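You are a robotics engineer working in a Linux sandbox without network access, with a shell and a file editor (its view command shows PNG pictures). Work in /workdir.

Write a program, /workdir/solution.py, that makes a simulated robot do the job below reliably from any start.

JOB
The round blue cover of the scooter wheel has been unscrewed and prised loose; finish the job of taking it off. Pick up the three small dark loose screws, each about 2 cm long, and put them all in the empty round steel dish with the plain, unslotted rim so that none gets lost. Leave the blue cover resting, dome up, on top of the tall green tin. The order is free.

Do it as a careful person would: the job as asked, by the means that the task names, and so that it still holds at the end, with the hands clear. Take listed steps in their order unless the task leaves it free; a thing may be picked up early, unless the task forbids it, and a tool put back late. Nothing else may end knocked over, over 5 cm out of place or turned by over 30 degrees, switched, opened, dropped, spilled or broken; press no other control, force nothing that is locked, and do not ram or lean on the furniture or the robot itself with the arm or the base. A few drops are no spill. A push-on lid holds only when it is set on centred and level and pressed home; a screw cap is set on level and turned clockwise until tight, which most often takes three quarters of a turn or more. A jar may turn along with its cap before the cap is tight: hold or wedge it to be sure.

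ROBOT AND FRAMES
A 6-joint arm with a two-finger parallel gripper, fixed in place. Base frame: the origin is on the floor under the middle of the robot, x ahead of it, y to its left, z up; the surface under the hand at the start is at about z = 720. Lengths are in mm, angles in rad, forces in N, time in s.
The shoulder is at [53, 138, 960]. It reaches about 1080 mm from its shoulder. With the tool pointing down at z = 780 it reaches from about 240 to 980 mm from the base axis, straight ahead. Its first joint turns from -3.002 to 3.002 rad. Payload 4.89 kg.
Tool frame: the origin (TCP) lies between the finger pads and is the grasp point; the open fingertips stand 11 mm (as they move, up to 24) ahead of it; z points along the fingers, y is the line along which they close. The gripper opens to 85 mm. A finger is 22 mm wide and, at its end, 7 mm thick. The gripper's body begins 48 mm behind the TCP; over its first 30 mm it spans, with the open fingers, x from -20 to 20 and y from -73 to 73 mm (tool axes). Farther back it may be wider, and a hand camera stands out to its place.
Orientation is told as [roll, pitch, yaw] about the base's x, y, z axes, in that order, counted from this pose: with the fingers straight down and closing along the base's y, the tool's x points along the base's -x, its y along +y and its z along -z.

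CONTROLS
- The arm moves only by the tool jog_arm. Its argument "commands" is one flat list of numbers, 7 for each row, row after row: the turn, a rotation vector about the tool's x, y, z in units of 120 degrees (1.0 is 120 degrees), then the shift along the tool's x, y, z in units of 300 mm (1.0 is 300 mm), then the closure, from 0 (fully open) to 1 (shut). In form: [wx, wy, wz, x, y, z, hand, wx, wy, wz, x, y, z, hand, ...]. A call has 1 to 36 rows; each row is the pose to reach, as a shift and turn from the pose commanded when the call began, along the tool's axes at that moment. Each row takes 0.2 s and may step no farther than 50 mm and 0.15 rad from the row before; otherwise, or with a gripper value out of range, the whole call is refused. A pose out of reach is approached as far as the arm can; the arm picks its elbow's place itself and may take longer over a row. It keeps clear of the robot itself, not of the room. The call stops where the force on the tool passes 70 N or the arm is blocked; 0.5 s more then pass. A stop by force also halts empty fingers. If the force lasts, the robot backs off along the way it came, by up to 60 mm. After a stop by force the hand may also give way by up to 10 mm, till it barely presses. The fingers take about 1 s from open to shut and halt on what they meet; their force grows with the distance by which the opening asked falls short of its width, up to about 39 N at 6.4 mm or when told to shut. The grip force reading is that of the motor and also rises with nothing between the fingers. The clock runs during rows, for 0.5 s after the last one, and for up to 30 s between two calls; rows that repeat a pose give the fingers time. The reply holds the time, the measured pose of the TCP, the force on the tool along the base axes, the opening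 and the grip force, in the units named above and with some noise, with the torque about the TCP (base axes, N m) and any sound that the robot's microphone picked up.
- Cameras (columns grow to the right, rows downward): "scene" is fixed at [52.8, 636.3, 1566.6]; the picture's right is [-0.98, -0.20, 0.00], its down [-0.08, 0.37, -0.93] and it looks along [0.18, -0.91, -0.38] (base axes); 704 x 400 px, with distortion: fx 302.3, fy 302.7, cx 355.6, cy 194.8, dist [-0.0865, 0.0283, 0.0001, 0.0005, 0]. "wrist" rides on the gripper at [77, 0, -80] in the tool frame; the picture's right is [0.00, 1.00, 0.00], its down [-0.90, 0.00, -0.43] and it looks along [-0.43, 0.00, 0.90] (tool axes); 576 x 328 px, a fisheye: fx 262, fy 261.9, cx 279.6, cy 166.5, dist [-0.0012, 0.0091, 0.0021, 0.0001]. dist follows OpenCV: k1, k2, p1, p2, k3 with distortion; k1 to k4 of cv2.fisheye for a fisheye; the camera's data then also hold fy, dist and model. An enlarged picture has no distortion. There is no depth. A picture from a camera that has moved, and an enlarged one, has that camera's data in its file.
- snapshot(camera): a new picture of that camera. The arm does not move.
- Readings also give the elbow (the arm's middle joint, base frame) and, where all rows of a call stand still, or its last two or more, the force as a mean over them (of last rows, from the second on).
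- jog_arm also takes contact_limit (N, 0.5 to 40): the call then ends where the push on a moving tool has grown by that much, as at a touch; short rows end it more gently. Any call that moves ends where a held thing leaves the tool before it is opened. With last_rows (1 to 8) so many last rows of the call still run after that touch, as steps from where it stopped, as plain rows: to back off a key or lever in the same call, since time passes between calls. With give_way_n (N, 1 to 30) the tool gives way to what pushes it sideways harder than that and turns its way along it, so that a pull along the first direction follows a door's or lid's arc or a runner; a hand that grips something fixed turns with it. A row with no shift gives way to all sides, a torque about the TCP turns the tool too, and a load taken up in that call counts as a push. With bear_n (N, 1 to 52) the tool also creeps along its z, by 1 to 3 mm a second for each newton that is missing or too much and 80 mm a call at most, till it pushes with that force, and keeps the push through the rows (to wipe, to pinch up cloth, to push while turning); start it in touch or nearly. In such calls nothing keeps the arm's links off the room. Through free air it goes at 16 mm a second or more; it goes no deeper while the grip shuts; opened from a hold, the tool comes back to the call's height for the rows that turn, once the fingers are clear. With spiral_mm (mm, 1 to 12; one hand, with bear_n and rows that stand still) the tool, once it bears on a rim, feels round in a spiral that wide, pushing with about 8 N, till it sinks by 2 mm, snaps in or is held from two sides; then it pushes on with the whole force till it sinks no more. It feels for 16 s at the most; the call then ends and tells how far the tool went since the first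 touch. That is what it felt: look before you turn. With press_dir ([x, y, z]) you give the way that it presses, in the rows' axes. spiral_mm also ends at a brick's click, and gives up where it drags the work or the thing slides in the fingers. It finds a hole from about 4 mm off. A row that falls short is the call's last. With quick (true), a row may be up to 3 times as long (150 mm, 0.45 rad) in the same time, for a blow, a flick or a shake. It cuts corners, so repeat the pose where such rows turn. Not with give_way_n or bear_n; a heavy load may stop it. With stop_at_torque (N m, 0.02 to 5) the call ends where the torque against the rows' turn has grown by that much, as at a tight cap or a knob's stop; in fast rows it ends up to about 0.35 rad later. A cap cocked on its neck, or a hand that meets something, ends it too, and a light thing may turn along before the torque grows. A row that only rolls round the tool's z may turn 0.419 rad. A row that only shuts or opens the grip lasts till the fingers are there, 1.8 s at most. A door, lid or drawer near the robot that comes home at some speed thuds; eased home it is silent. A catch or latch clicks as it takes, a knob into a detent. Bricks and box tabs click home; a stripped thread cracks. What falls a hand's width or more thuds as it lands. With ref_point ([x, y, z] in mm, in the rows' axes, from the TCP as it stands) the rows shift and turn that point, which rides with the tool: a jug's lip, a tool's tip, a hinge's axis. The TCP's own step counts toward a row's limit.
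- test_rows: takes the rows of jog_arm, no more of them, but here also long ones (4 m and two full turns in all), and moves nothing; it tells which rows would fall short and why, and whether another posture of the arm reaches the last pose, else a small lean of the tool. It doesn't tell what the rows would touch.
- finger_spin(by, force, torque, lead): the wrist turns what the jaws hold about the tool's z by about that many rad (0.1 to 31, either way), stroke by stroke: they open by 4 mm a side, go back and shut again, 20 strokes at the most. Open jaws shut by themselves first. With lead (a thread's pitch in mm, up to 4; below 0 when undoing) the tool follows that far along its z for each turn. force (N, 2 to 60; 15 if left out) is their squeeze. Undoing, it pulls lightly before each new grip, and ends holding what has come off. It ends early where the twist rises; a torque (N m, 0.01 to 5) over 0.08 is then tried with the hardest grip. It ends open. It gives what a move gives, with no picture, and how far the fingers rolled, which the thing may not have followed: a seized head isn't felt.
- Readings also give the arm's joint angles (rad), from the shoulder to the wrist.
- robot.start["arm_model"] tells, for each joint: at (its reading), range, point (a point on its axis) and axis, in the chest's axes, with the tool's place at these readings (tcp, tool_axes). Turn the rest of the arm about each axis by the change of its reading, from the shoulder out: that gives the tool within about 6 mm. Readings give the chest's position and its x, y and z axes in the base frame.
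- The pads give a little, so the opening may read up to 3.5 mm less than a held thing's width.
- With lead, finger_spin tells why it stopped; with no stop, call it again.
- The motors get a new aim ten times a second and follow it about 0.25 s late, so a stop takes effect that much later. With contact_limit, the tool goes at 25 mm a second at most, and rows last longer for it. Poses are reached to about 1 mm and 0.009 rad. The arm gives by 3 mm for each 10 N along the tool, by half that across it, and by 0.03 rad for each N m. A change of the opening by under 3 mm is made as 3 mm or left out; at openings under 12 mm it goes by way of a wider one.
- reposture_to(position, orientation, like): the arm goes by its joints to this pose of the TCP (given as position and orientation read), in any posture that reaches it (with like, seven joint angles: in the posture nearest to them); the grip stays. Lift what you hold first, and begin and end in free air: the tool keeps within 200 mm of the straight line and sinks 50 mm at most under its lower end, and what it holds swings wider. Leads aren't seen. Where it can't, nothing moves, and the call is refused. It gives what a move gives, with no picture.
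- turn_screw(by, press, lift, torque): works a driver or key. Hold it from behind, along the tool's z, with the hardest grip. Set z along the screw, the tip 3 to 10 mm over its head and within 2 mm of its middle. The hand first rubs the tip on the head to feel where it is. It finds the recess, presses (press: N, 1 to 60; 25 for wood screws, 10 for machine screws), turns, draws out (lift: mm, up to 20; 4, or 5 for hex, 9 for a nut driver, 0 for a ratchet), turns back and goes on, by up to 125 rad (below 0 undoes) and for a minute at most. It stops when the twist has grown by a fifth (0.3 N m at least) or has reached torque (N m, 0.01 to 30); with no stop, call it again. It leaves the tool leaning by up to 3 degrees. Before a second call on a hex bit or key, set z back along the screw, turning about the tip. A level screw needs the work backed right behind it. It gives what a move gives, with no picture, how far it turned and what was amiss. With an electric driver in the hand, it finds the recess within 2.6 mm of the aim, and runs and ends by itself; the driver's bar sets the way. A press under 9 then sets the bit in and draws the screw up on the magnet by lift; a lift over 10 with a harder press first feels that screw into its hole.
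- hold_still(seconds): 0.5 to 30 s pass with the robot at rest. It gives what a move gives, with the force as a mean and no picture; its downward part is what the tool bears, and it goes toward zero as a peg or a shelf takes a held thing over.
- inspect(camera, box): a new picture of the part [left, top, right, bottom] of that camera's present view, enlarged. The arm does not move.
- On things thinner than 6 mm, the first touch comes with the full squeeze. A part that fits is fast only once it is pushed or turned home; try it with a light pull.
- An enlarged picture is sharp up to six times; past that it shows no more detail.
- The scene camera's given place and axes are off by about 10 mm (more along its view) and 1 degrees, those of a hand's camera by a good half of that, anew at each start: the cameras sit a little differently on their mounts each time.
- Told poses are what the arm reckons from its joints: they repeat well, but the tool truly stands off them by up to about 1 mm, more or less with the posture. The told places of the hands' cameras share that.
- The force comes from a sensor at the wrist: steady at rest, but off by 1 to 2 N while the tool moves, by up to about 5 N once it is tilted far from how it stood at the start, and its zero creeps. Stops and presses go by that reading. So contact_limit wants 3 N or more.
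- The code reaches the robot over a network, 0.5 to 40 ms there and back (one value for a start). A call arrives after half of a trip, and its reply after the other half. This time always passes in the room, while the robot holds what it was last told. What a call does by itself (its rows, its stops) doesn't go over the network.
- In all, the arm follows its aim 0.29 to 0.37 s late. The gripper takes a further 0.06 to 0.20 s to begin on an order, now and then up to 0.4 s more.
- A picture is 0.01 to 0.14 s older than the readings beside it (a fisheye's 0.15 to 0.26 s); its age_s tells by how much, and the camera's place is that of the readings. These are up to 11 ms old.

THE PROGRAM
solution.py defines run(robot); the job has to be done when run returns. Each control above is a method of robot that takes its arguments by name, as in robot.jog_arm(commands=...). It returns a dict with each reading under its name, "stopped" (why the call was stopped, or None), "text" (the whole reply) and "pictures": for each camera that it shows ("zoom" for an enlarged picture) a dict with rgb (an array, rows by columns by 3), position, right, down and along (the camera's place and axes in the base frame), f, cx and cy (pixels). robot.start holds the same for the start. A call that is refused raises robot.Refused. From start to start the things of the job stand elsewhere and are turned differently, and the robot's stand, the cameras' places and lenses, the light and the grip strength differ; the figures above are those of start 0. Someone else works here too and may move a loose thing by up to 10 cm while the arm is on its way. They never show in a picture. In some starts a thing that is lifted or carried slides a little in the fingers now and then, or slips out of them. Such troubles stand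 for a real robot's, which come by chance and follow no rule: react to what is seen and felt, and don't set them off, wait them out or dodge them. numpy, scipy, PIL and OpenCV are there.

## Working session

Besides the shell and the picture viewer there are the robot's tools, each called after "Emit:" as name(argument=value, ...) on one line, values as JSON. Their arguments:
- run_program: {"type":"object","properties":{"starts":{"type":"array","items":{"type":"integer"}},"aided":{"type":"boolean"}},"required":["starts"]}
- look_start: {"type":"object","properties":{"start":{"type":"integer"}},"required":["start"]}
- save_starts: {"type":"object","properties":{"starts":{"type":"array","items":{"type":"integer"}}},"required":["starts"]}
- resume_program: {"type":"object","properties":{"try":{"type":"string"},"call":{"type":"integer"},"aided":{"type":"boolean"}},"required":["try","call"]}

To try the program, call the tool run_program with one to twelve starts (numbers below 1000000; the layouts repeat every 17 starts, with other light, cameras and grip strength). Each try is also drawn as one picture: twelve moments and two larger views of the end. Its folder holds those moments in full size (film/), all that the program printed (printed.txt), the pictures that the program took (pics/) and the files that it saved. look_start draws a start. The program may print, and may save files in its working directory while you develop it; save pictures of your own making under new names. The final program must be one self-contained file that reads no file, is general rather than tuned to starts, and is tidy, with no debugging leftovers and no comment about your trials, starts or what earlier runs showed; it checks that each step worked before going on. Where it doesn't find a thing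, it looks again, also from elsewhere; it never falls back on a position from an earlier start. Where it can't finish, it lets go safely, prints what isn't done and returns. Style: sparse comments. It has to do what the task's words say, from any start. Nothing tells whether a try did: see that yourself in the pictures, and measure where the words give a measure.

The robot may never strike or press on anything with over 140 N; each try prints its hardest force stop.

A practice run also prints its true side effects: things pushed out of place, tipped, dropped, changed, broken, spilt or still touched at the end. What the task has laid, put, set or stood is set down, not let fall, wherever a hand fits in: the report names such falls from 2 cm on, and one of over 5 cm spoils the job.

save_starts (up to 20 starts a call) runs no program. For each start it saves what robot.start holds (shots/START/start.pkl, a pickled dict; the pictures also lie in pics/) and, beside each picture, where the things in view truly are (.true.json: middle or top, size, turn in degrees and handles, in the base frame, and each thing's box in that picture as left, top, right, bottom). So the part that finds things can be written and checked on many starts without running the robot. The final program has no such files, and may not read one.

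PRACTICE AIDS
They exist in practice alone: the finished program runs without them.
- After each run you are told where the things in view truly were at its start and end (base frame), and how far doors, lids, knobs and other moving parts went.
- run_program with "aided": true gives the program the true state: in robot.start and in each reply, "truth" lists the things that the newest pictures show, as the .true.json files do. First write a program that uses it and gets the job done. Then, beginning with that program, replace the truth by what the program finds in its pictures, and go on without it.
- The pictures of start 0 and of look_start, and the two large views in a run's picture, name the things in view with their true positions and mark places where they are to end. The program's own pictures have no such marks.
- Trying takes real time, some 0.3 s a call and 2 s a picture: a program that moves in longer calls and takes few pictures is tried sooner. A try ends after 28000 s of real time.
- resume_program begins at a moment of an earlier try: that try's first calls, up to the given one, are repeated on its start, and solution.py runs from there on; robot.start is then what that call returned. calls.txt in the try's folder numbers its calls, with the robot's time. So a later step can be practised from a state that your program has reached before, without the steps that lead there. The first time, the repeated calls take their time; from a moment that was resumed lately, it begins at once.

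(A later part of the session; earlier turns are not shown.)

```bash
            if np.linalg.norm(q - arm.p) > 2 or q is p:
                if not arm.move(q, S, step) and arm.stopped:
                    return False
        return np.linalg.norm(arm.p - p) < 8

    def aim_at(self, spot, distance=300.0, swing=0.0, lean=0.2):
        """Bring the camera about that far from the spot, facing it; swing walks round it."""
        view, obstacles = self.arm.view, self.obstacles()
        eye, along = view.tool.T @ (view.pos - view.tcp), view.tool.T @ view.axes[:, 2]
        heading = np.arctan2(spot[1], spot[0]) + swing
        options = []
        for more, farther in itertools.product((0.0, 0.2, -0.2, 0.4), (0, 50, 100, 170, 250)):
            R = hand_down(heading, lean + more, toward(heading))
            p = spot - R @ (eye + along * (distance + farther))
            options.append((farther + 300 * abs(more), p, R))
        for _, p, R in sorted(options, key=lambda option: option[0]):
            if obstacles.clearance([(p, R)], self.arm.asked_gap) > 35 and self.arm.solve(p, R) is not None:
                return self.travel(p, R, 40.0 if self.arm.asked_gap else 25.0)
        return False

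    def views_of(self, spot, distance, swings=(-0.6, 0.6), lean=0.0):
        return [self.arm.look() for swing in swings if self.aim_at(spot, distance, swing, lean)]

    def bench_spots(self, near=None):
        """Places to look at that cover the bench, nearest first."""
        spots = plane_grid((560, -780), (900, 300), 250.0, self.room.table).reshape(-1, 3)
        spots = sorted(spots, key=lambda spot: apart(spot, self.arm.p if near is None else near))
        return spots if near is None else [np.r_[near[:2], self.room.table]] + spots

    # ------------------------------------------------------------ screws

    def screws_in(self, views, level, low, high):
        """Screws outside the dish that the views suggest on a level."""
        on_level = cKDTree(self.room.cloud[abs(self.room.cloud[:, 2] - level) < 6, :2])

        def wanted(xy):
            outside = self.dish is None or level > self.room.table or apart(xy, self.dish) > DISH[0][0]
            new = all(np.linalg.norm(np.r_[xy, level] - decoy) > 10 for decoy in self.decoys)
            return outside and new and np.hypot(*xy) < 1150 and on_level.query(xy)[0] < 150

        low, high = np.maximum(low, on_level.mins - 80), np.minimum(high, on_level.maxes + 80)
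        return find_screws(views, level, low, high, wanted, 0.36)[:6] if views and all(high > low) else []

    def confirm(self, screw):
        """Have a close look at a likely screw; the screw as seen there, or None."""
        if not self.aim_at(screw.centre):
            return None
        seen = fit_screw([self.arm.zoom(screw.centre, 36)], screw.centre, screw.level, 9.0)
        note('confirm', screw.centre, screw.score, seen.centre, seen.heading, seen.score)
        if seen.score < 0.58:
            if seen.score > 0.35:
                self.decoys.append(np.r_[screw.centre[:2], screw.level])
            return None
        return seen

    def searches(self, near):
        """Lists of likely screws: those known already, then from ever more places."""
        yield self.loose[:SCREW_COUNT - self.stored]
        top, table = self.room.levels[0], self.room.table
        on_top = self.room.cloud[abs(self.room.cloud[:, 2] - top) < 4]
        edge = np.percentile(on_top[:, 0], 2) + 70
        places = [np.r_[near[:2], top], np.r_[near[:2], table]] if near is not None else []
        places = [spot for spot in places if spot[2] == table or spot[0] > edge - 160]
        places += [np.array([edge, y, top]) for y in np.percentile(on_top[:, 1], [70, 20])]
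        places += self.bench_spots(self.dish)[:7]
        for spot in places:
            views = self.views_of(spot, 300.0, (-0.5, 0.5, 0.0), 0.15)
            self.loose = self.screws_in(views, spot[2], spot[:2] - 230, spot[:2] + 230)
            yield self.loose[:3]

    def next_screw(self, near):
        for likely in self.searches(near):
            for screw in likely:
                self.loose.remove(screw)
                seen = self.confirm(screw)
                if seen is not None:
                    return seen
                if screw.score > 0.55:
                    near = screw.centre
        return None

    def screw_grasp(self, screw, R):
        """The TCP that puts the pads round the screw with the fingertips just off the surface."""
        lowest = (np.vstack([fingertips(12.0), fingertips(self.SCREW_GAP)]) @ R.T)[:, 2].min()
        z = screw.level + (5.0 if screw.standing else 1.5) - lowest
        head = screw.centre + (7.0 if screw.standing else 3.0) * screw.axis
        return head + R[:, 2] * (z - head[2]) / R[2, 2]

    def plan_grasp(self, screw, failed):
        """The hand's turn that takes the screw with most room to spare, or None."""
        points = self.room.points
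        fixed = points[abs(points[:, 2] - screw.level) > 14]
        others = [other.points() for other in self.loose if apart(other.centre, screw.centre) > 10]
        saved, self.room.points = points, fixed
        obstacles = self.obstacles(*others)
        self.room.points = saved
        out = outward(screw.centre)
        radial = np.arctan2(out[1], out[0])
        if screw.standing:
            yaws = [(radial + d, 0.0) for d in np.arange(-8, 9) * np.pi / 16]
        else:
            square_on = radial + (screw.heading - radial + np.pi / 2) % np.pi - np.pi / 2
            yaws = [(square_on + d + flip, 12 * abs(d)) for d in (0, -0.25, 0.25, -0.5, 0.5) for flip in (0, -np.pi, np.pi)]
        leans = [(0.0, out)] + [(lean, toward(radial + a)) for lean in (0.12, 0.24, 0.38, 0.55) for a in (0, 1.57, -1.57)]
        options = []
        for (yaw, skew), (lean, way) in itertools.product(yaws, leans):
            R = hand_down(yaw, lean, way)
            if abs(yaw - radial) < 2.6 and all(Rot.from_matrix(R.T @ S).magnitude() > 0.45 for S in failed):
                p = self.screw_grasp(screw, R)
                room = obstacles.clearance(between((self.hover(p, R), R), (p, R), 8), self.SCREW_GAP)
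                cost = skew + 12 * lean + 25 * abs(R[2, 1]) + 1.5 * abs(yaw - radial) - 2 * min(room, 12) - 6 * min(room, 2)
                options.append((cost, room, p, R))
        for cost, room, p, R in sorted(options, key=lambda option: option[0])[:150]:
            if all(self.arm.solve(q, R) is not None for q in (self.hover(p, R), p + 12 * outward(p), p + 35 * UP)):
                note('grasp', p, R[:, 2], R[:, 1], room, cost)
                return R
        return None

    @staticmethod
    def hover(p, R):
        return p + 30 * UP - 25 * R[:, 2]

    def pick(self, screw):
        """Take the screw; its points in the tool frame, or None."""
        arm, failed = self.arm, []
        for _ in range(3):
            R = self.plan_grasp(screw, failed)
            if R is None:
                return None
            arm.grip(self.SCREW_GAP)
            self.loose.append(screw)
            arrived = self.travel(self.hover(self.screw_grasp(screw, R), R), R)
            self.loose.remove(screw)
            if not arrived:
                failed.append(R)
                continue
            seen = fit_screw([arm.zoom(screw.centre, 30)], screw.centre, screw.level)
            note('hover', seen.centre, seen.heading, seen.score)
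            if seen.score < 0.45:
                return None
            screw = seen if seen.standing == screw.standing else screw
            p = self.screw_grasp(screw, R)
            arm.move(p + 24 * UP, R, 20.0)
            if arm.move(p, R, 8.0, touch=5.0) or np.linalg.norm(arm.p - p) < 2.5:
                arm.grip(0.0)
                held = (screw.points() - arm.p) @ arm.R
                note('closed', arm.p - p, arm.gap)
                if not 3.5 < arm.gap < 23:
                    arm.grip(self.SCREW_GAP)
                arm.move(p + 35 * UP, R, 15.0)
                return held if self.holding() else None
            arm.move(self.hover(p, R), R, 15.0)
            failed.append(R)
        return None

    def holding(self):
        return self.arm.asked_gap == 0 and self.arm.gap > 2.5

    def view_dish(self):
        """Look into the dish from above and note where it and the screws in it are."""
        for spot in [self.dish] * (self.dish is not None) + self.bench_spots(self.dish):
            holding = self.holding()
            self.aim_at(spot + 20 * UP, 330.0, lean=-0.1)
            if holding and not self.holding():
                return False
            dish = find_dish([self.arm.look()], self.room.table, spot[:2] - 200, spot[:2] + 200)
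            if dish is not None:
                self.dish = dish
                floor, radius = dish[2] + DISH[1][1], DISH[1][0]
                view = self.arm.zoom(dish + 20 * UP, 85)
                self.in_dish = find_screws([view], floor, dish[:2] - radius, dish[:2] + radius,
                                           lambda xy: apart(xy, dish) < radius, 0.48, 9.0)
                return True
        return False

    def plan_release(self, held, level, centre, failed):
        """The pose that sets the held screw on a free part of the level round centre."""
        obstacles = self.obstacles(*[screw.points() for screw in self.in_dish])
        out = outward(centre)
        radial = np.arctan2(out[1], out[0])
        shifts = [np.zeros(3)] + [r * toward(a) for r in (17, 32) for a in np.arange(10) * np.pi / 5]
        options = []
        for shift, yaw, lean in itertools.product(shifts, (0.0, -0.6, 0.6), (0.0, 0.2, 0.4)):
            R = hand_down(radial + yaw, lean, out)
            lowest = (np.vstack([held, fingertips(self.RELEASE_GAP)]) @ R.T)[:, 2].min()
            p = centre + shift - R @ held.mean(0)
            p[2] = level + 0.7 - lowest
            if all(apart(p, q) > 14 for q in failed):
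                room = obstacles.clearance(between((p - 110 * R[:, 2], R), (p, R), 8), self.RELEASE_GAP)
                options.append((15 * lean + 2 * abs(yaw) - 0.02 * np.linalg.norm(shift) - min(room, 14), room, p, R))
        for cost, room, p, R in sorted(options, key=lambda option: option[0]):
            if self.arm.solve(p, R) is not None:
                note('release', p, R[:, 2], room, cost)
                return p, R
        raise Trouble('the dish is out of reach')

    def deliver(self, held):
        """Set the held screw down in the dish. True if it was let go on the dish's floor."""
        arm, failed = self.arm, []
        for _ in range(5):
            if not self.view_dish():
                return False
            dish = self.dish
            p, R = self.plan_release(held, dish[2] + DISH[1][1], dish, failed)
            above = p - 110 * R[:, 2]
            there = self.travel(above, R, 25.0) and arm.move(p - 45 * R[:, 2], R, 20.0)
            if there:
                seen = find_dish([arm.look()], dish[2], dish[:2] - 30, dish[:2] + 30)
                there = seen is not None and apart(seen, dish) < 8
            if there:
                arm.move(p - 18 * R[:, 2], R, 15.0)
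                arm.move(p, R, 6.0, touch=4.0)
                there = np.linalg.norm(arm.p - p) < 13
                failed.append(p)
            released = there and self.holding()
            note('set down', released, arm.p - p, arm.gap)
            if released:
                arm.grip(self.RELEASE_GAP)
            if apart(arm.p, p) < 60 and arm.p[2] < above[2]:
                arm.move(above, R, 20.0)
            if not self.holding():
                return released
        return False

    def put_back(self, screw, held):
        p, R = self.plan_release(held, screw.level, screw.centre, [])
        self.travel(self.hover(p, R), R, 25.0)
        self.arm.move(p, R, 6.0, touch=4.0)
        self.arm.grip(self.RELEASE_GAP)
        self.arm.move(self.hover(p, R), R, 15.0)

    def store_screws(self):
        arm, near = self.arm, None
        if self.dish is None and not self.view_dish():
            raise Trouble('the steel dish was not found')
        for _ in range(12):
            arm.grip(FULL_GAP)
            screw = self.next_screw(near)
            if screw is None:
                return
            near, held = screw.centre, self.pick(screw)
            if held is None:
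                self.loose = []
                continue
            delivered = self.deliver(held)
            if self.holding():
                self.put_back(screw, held)
                raise Trouble('the screw could not be set down in the dish')
            near = None if delivered else arm.p
            arm.grip(FULL_GAP)
            self.view_dish()
            self.stored = max(self.stored + delivered, len(self.in_dish))
            note('stored', self.stored, len(self.in_dish))
            if self.stored >= SCREW_COUNT:
                return

    # ------------------------------------------------------------ cover

    def locate_cover_and_tin(self):
        """Look from above for whichever of the two is not known."""
        table = self.room.table
        for spot in self.bench_spots(self.room.wheel):
            if self.cover is not None and self.tin is not None:
                return
            views = self.views_of(spot + 100 * UP, 380.0)
            self.cover = self.cover or find_cover(views, table + 2 * TYRE_TUBE)
            self.tin = find_tin(views, table) if self.tin is None else self.tin
        if self.cover is None or self.tin is None:
            raise Trouble('the cover or the green tin was not found')

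    def pinch_headings(self, cover):
        """Headings from which the rim can be pinched, those with most room under it first."""
        table, front = self.room.table, self.room.front
        bench = plane_grid((front, cover.centre[1] - 450), (cover.centre[0] + 450, cover.centre[1] + 450), 8.0, table)
        obstacles = self.obstacles(bench.reshape(-1, 3), cover=False)
        options = []
        for heading in np.arange(-1.7, 1.2, 0.05):
            p, R = cover.pinch(heading)
            room = obstacles.clearance(between((p - 50 * R[:, 2], R), (p, R), 5), self.COVER_GAP)
            q = self.arm.solve(p - 50 * R[:, 2], R, SIDE_POSTURE, 0.06)
            if room > -2 and q is not None and q[5] < -0.3 and self.arm.solve(p, R, q) is not None:
                options.append((min(room, 12) - 60 * max(q[3] - 2.7, 0) - abs(heading + 0.8), heading))
        note('headings', sorted(options, reverse=True)[:5])
        return [heading for _, heading in sorted(options, reverse=True)]

    def stand_off(self, cover, heading):
        """The pose from which the level hand overlooks the cover."""
        return cover.centre - 185 * toward(heading) + 190 * UP, hand_level(heading)

    def turn_hand_level(self, heading):
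        arm = self.arm
        p, R = self.stand_off(self.cover, heading)
        p[2] = max(p[2], 1020)
        if arm.q[5] < 0:
            return arm.move([arm.p[0], arm.p[1], max(arm.p[2], 980)]) and arm.move(p, R)
        q = arm.solve(p, R, SIDE_POSTURE)
        for start in ((520, -50, 1120), (560, -200, 1150)):
            if q is not None and self.travel(np.array(start, float), DOWN) and arm.reposture(p, R, q):
                return True
        return False

    def view_from_side(self, centre, heading, heights=(170, 85)):
        """Views of a place from the level hand at some heights over it."""
        views = []
        for height in heights:
            self.arm.move(centre - 185 * toward(heading) + height * UP, hand_level(heading))
            views.append(self.arm.look())
        return views

    def pinch_cover(self):
        """Take the cover by its rim. The heading it is held from, or None."""
        arm = self.arm
        headings = self.pinch_headings(self.cover)
        heading = next((h for h in headings[:6] if self.turn_hand_level(h)), None)
        if heading is None:
            raise Trouble('no part of the cover\'s rim can be reached')
        arm.grip(FULL_GAP)
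        cover = find_cover(self.view_from_side(self.cover.centre, heading), self.cover.centre[2])
        if cover is None:
            return None
        moved, self.cover = apart(cover.centre, self.cover.centre) > 25, cover
        if moved:
            return None
        for heading in self.pinch_headings(cover)[:12]:
            p, R = cover.pinch(heading)
            before = p - 48 * R[:, 2]
            if arm.can_pass((before + 45 * UP, R), (before, R), (p, R)):
                break
        else:
            raise Trouble('the arm cannot pass to the cover\'s rim')
        arm.grip(self.COVER_GAP)
        arm.move(before + 45 * UP, R, 25.0)
        if arm.move(before, R, 15.0, touch=10.0):
            arm.move(p, R, 8.0, touch=6.0)
        note('at rim', heading, arm.p - p)
        if np.linalg.norm(arm.p - p) < 9:
            arm.grip(0.0)
            note('pinched', arm.gap)
            if self.holding() and arm.gap < 10:
                return heading
            arm.grip(self.COVER_GAP)
        self.back_away()
        return None

    def back_away(self):
        arm = self.arm
        arm.move(arm.p - 58 * arm.R[:, 2], step=12.0)
        arm.move(arm.p + 70 * UP, step=25.0)

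    def held_cover(self, view, carried):
        """The held cover as the view shows it, starting from where it should be."""
        centre, normal = view.tcp + view.tool @ carried[0], view.tool @ carried[1]
        x = np.r_[centre, 100 * normal[:2] / normal[2]]
        patches = [p for p in outlines(view, 'blue') if np.median(abs(outline_error(*p, Cover.silhouette(x)))) < 25]
        pivot = view.tcp

        def tipped(angles):
            swing = turn(np.r_[angles, 0] / 100)
            n = swing @ normal
            return np.r_[pivot + swing @ (centre - pivot), 100 * n[:2] / n[2]]

        if not patches:
            return None
        return Cover(tipped(fit_outlines(patches, lambda a: Cover.silhouette(tipped(a)), [0.0, 0.0], (6, 1.2), 0.3)))

    def seat_heading(self, heading):
        """The heading, near the given one, that leaves the hand most room at the tin."""
        seat = Cover(np.r_[self.tin + (TIN[1][1] - SEAT_DEPTH) * UP, 0, 0])
        obstacles, options = Obstacles(self.room.points), []
        for h in np.arange(-1.5, 0.3, 0.1):
            p, R = seat.pinch(h)
            qs = [self.arm.solve(q, R, SIDE_POSTURE, 0.15) for q in (p + 50 * UP, p - 65 * R[:, 2])]
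            if all(q is not None and q[5] < -0.4 for q in qs):
                room = obstacles.clearance(between((p - 60 * R[:, 2], R), (p, R), 3), self.COVER_GAP)
                options.append((min(room, 40) - 10 * abs(h - heading), h))
        return max(options)[1] if options else heading

    def seat_cover(self, heading):
        """Carry the pinched cover to the tin and set it down. False if it left the fingers on the way."""
        arm, table = self.arm, self.room.table
        home = arm.pose
        carried = arm.R.T @ (self.cover.centre - arm.p), hand_level(heading).T @ UP
        carried = hand_level(heading).T @ (PINCH_RADIUS * toward(heading) - PINCH_HEIGHT * UP), carried[1]
        seat = table + TIN[1][1] - SEAT_DEPTH

        def carry(centre, R, step=20.0, touch=None):
            arm.move(centre - R @ carried[0], R, step, touch)
            return self.holding()

        arm.move(arm.p + 25 * UP, step=8.0)
        R = hand_level(heading)
        if not self.holding() or not carry(np.r_[self.cover.centre[:2], seat + 45], R):
            return False
        R = hand_level(self.seat_heading(heading))
        for _ in range(6):
            over = np.r_[self.tin[:2], seat + 45]
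            if not carry(over, R):
                return False
            view = arm.look()
            tin, cover = find_tin([view], table), self.held_cover(view, carried)
            note('over tin', tin, cover and (cover.centre, cover.normal), arm.gap)
            if tin is None:
                for shift in ((0, 130, 0), (-110, -60, 0), (90, -90, 0)):
                    if tin is None and carry(over + shift, R):
                        tin = find_tin([arm.look()], table)
            if tin is None:
                break
            moved, self.tin = apart(tin, self.tin) > 6, tin if apart(tin, self.tin) > 6 else (tin + self.tin) / 2
            if moved:
                continue
            if cover is not None:
                carried = arm.R.T @ (cover.centre - arm.p), arm.R.T @ cover.normal
                R = turn(np.cross(cover.normal, UP)) @ arm.R
            if not carry(np.r_[self.tin[:2], seat + 20], R, 10.0):
                return False
            carry(np.r_[self.tin[:2], seat - 1.5], R, 5.0, 5.0)
            note('seated', arm.p + arm.R @ carried[0], arm.gap)
            arm.grip(self.COVER_GAP)
            self.back_away()
            return True
        if carry(np.r_[self.cover.centre[:2], seat + 45], home[1]):
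            arm.move(home[0] + 20 * UP, home[1], 15.0)
            arm.move(*home, 5.0, 6.0)
            arm.grip(self.COVER_GAP)
            self.back_away()
        raise Trouble('the green tin is not where the cover can be set on it')

    def place_cover(self):
        arm, table = self.arm, self.room.table
        self.locate_cover_and_tin()
        for _ in range(5):
            heading = self.pinch_cover()
            if heading is None:
                continue
            seated = self.seat_cover(heading)
            arm.grip(FULL_GAP)
            heading = np.arctan2(arm.R[1, 2], arm.R[0, 2])
            spot = np.r_[self.tin[:2], table + TIN[1][1]] if seated else arm.p + PINCH_RADIUS * toward(heading)
            views = self.view_from_side(spot, heading, (70, 150) if seated else (20, 100))
            cover, tin = find_cover(views, table + TIN[1][1] if seated else table + 80), find_tin(views, table)
            if cover is None:
                raise Trouble('the cover is out of sight')
            self.cover, self.tin = cover, self.tin if tin is None else tin
            height = cover.centre[2] - table - TIN[1][1] + SEAT_DEPTH
            note('result', cover.centre - self.tin, height, cover.tilt)
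            self.cover_placed = apart(cover.centre, self.tin) < 45 and abs(height) < 12 and cover.tilt < 0.17
            if self.cover_placed and apart(cover.centre, self.tin) < 15:
                return


def run(robot):
    job = Job(robot)
    try:
        job.survey()
    except (Trouble, robot.Refused) as trouble:
        print(f'Nothing is done: {trouble}.')
        return
    for step in (job.store_screws, job.place_cover):
        try:
            step()
        except (Trouble, robot.Refused) as trouble:
            print(f'Stopped: {trouble}.')
    if job.stored < SCREW_COUNT:
        print(f'Not done: only {job.stored} of {SCREW_COUNT} screws are in the dish.')
    if not job.cover_placed:
        print('Not done: the cover is not resting on the green tin.')
    if job.stored >= SCREW_COUNT and job.cover_placed:
        print('Done: the screws are in the dish and the cover rests on the tin.')
EOF
cat > foot.py <<'EOF'


# ---- dev only
import pickle, time, traceback
_LOG, _TXT, _T = [], [], [0.0]
def _fmt(x):
    if isinstance(x, (float, np.floating)): return f'{x:.2f}'
    if isinstance(x, np.ndarray): return '[' + ' '.join(f'{v:.1f}' if abs(x).max() > 3 else f'{v:.3f}' for v in x.ravel()) + ']'
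    if isinstance(x, (list, tuple)): return '(' + ', '.join(_fmt(v) for v in x) + ')'
    return str(x)[:110]
def note(*a):
    _TXT.append(f'{_T[0]:6.1f} #{len(_LOG)-1} ' + ' '.join(_fmt(x) for x in a))
class _Spy:
    def __init__(s, robot): s.r = robot; s.start = robot.start; s.Refused = robot.Refused; s.truth = None
    def __getattr__(s, n):
        def call(**k):
            r = getattr(s.r, n)(**k)
            _T[0] = r.get('time', _T[0]); _Spy.truth = r.get('truth')
            for l in r['text'].split('\n'):
                if any(w in l for w in ('sound', 'thud', 'heard')): note('SOUND', l)
            return r
        return call
_init = View.__init__
def _vinit(s, pic, tcp, tool, gap, mount):
    _init(s, pic, tcp, tool, gap, mount)
    _LOG.append(dict(pic=pic, p=tcp, R=tool, gap=gap, mount=mount, truth=getattr(_Spy, 'truth', None), tag=f'{_T[0]}'))
View.__init__ = _vinit
_run = run
def run(robot):
    t = time.process_time()
    try:
        _run(_Spy(robot))
    except Exception:
        print(traceback.format_exc()[-900:])
    finally:
        note('cpu', time.process_time() - t)
        open('notes.txt', 'w').write('\n'.join(_TXT) + '\n')
        pickle.dump(_LOG, open('log.pkl', 'wb'))
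EOF
cat > build.sh <<'EOF'
cat core.py job.py foot.py > solution.py && python3 -c "import solution"
EOF
sh build.sh; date
```

```text
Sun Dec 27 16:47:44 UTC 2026
```

Emit:
run_program(starts=[0])

```text
start 0: the program ran to its end; ended at 183 s after 109 calls; force stops 0; side effects: none; picture: runs/006_start0/film.png
truly, at the start (base frame, mm): cover screw middle [908.0, -9.0, 860.0], turned 138.0 degrees; steel parts dish middle [649.0, -28.0, 741.0], turned -17.0 degrees; cover screw middle [897.0, 60.0, 860.0], turned -153.0 degrees; cover screw middle [838.0, 124.0, 860.0], turned -54.0 degrees; wheel cover middle [500.0, -290.0, 824.0], turned -90.0 degrees; grease tin middle [510.0, -752.0, 809.0], turned -175.0 degrees; spark plug middle [791.0, 301.0, 926.0], turned -90.0 degrees
truly, at the end (base frame, mm): cover screw middle [681.0, -29.0, 744.0], turned 133.0 degrees; steel parts dish middle [649.0, -28.0, 741.0], turned -17.0 degrees; cover screw middle [634.0, -18.0, 739.0], turned -113.0 degrees; cover screw middle [638.0, -59.0, 744.0], turned -109.0 degrees; wheel cover middle [510.0, -752.0, 901.0], turned -90.0 degrees; grease tin middle [510.0, -752.0, 809.0], turned -175.0 degrees; scooter wheel middle [620.0, -350.0, 767.0], turned -90.0 degrees
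Done: the screws are in the dish and the cover rests on the tin.
```

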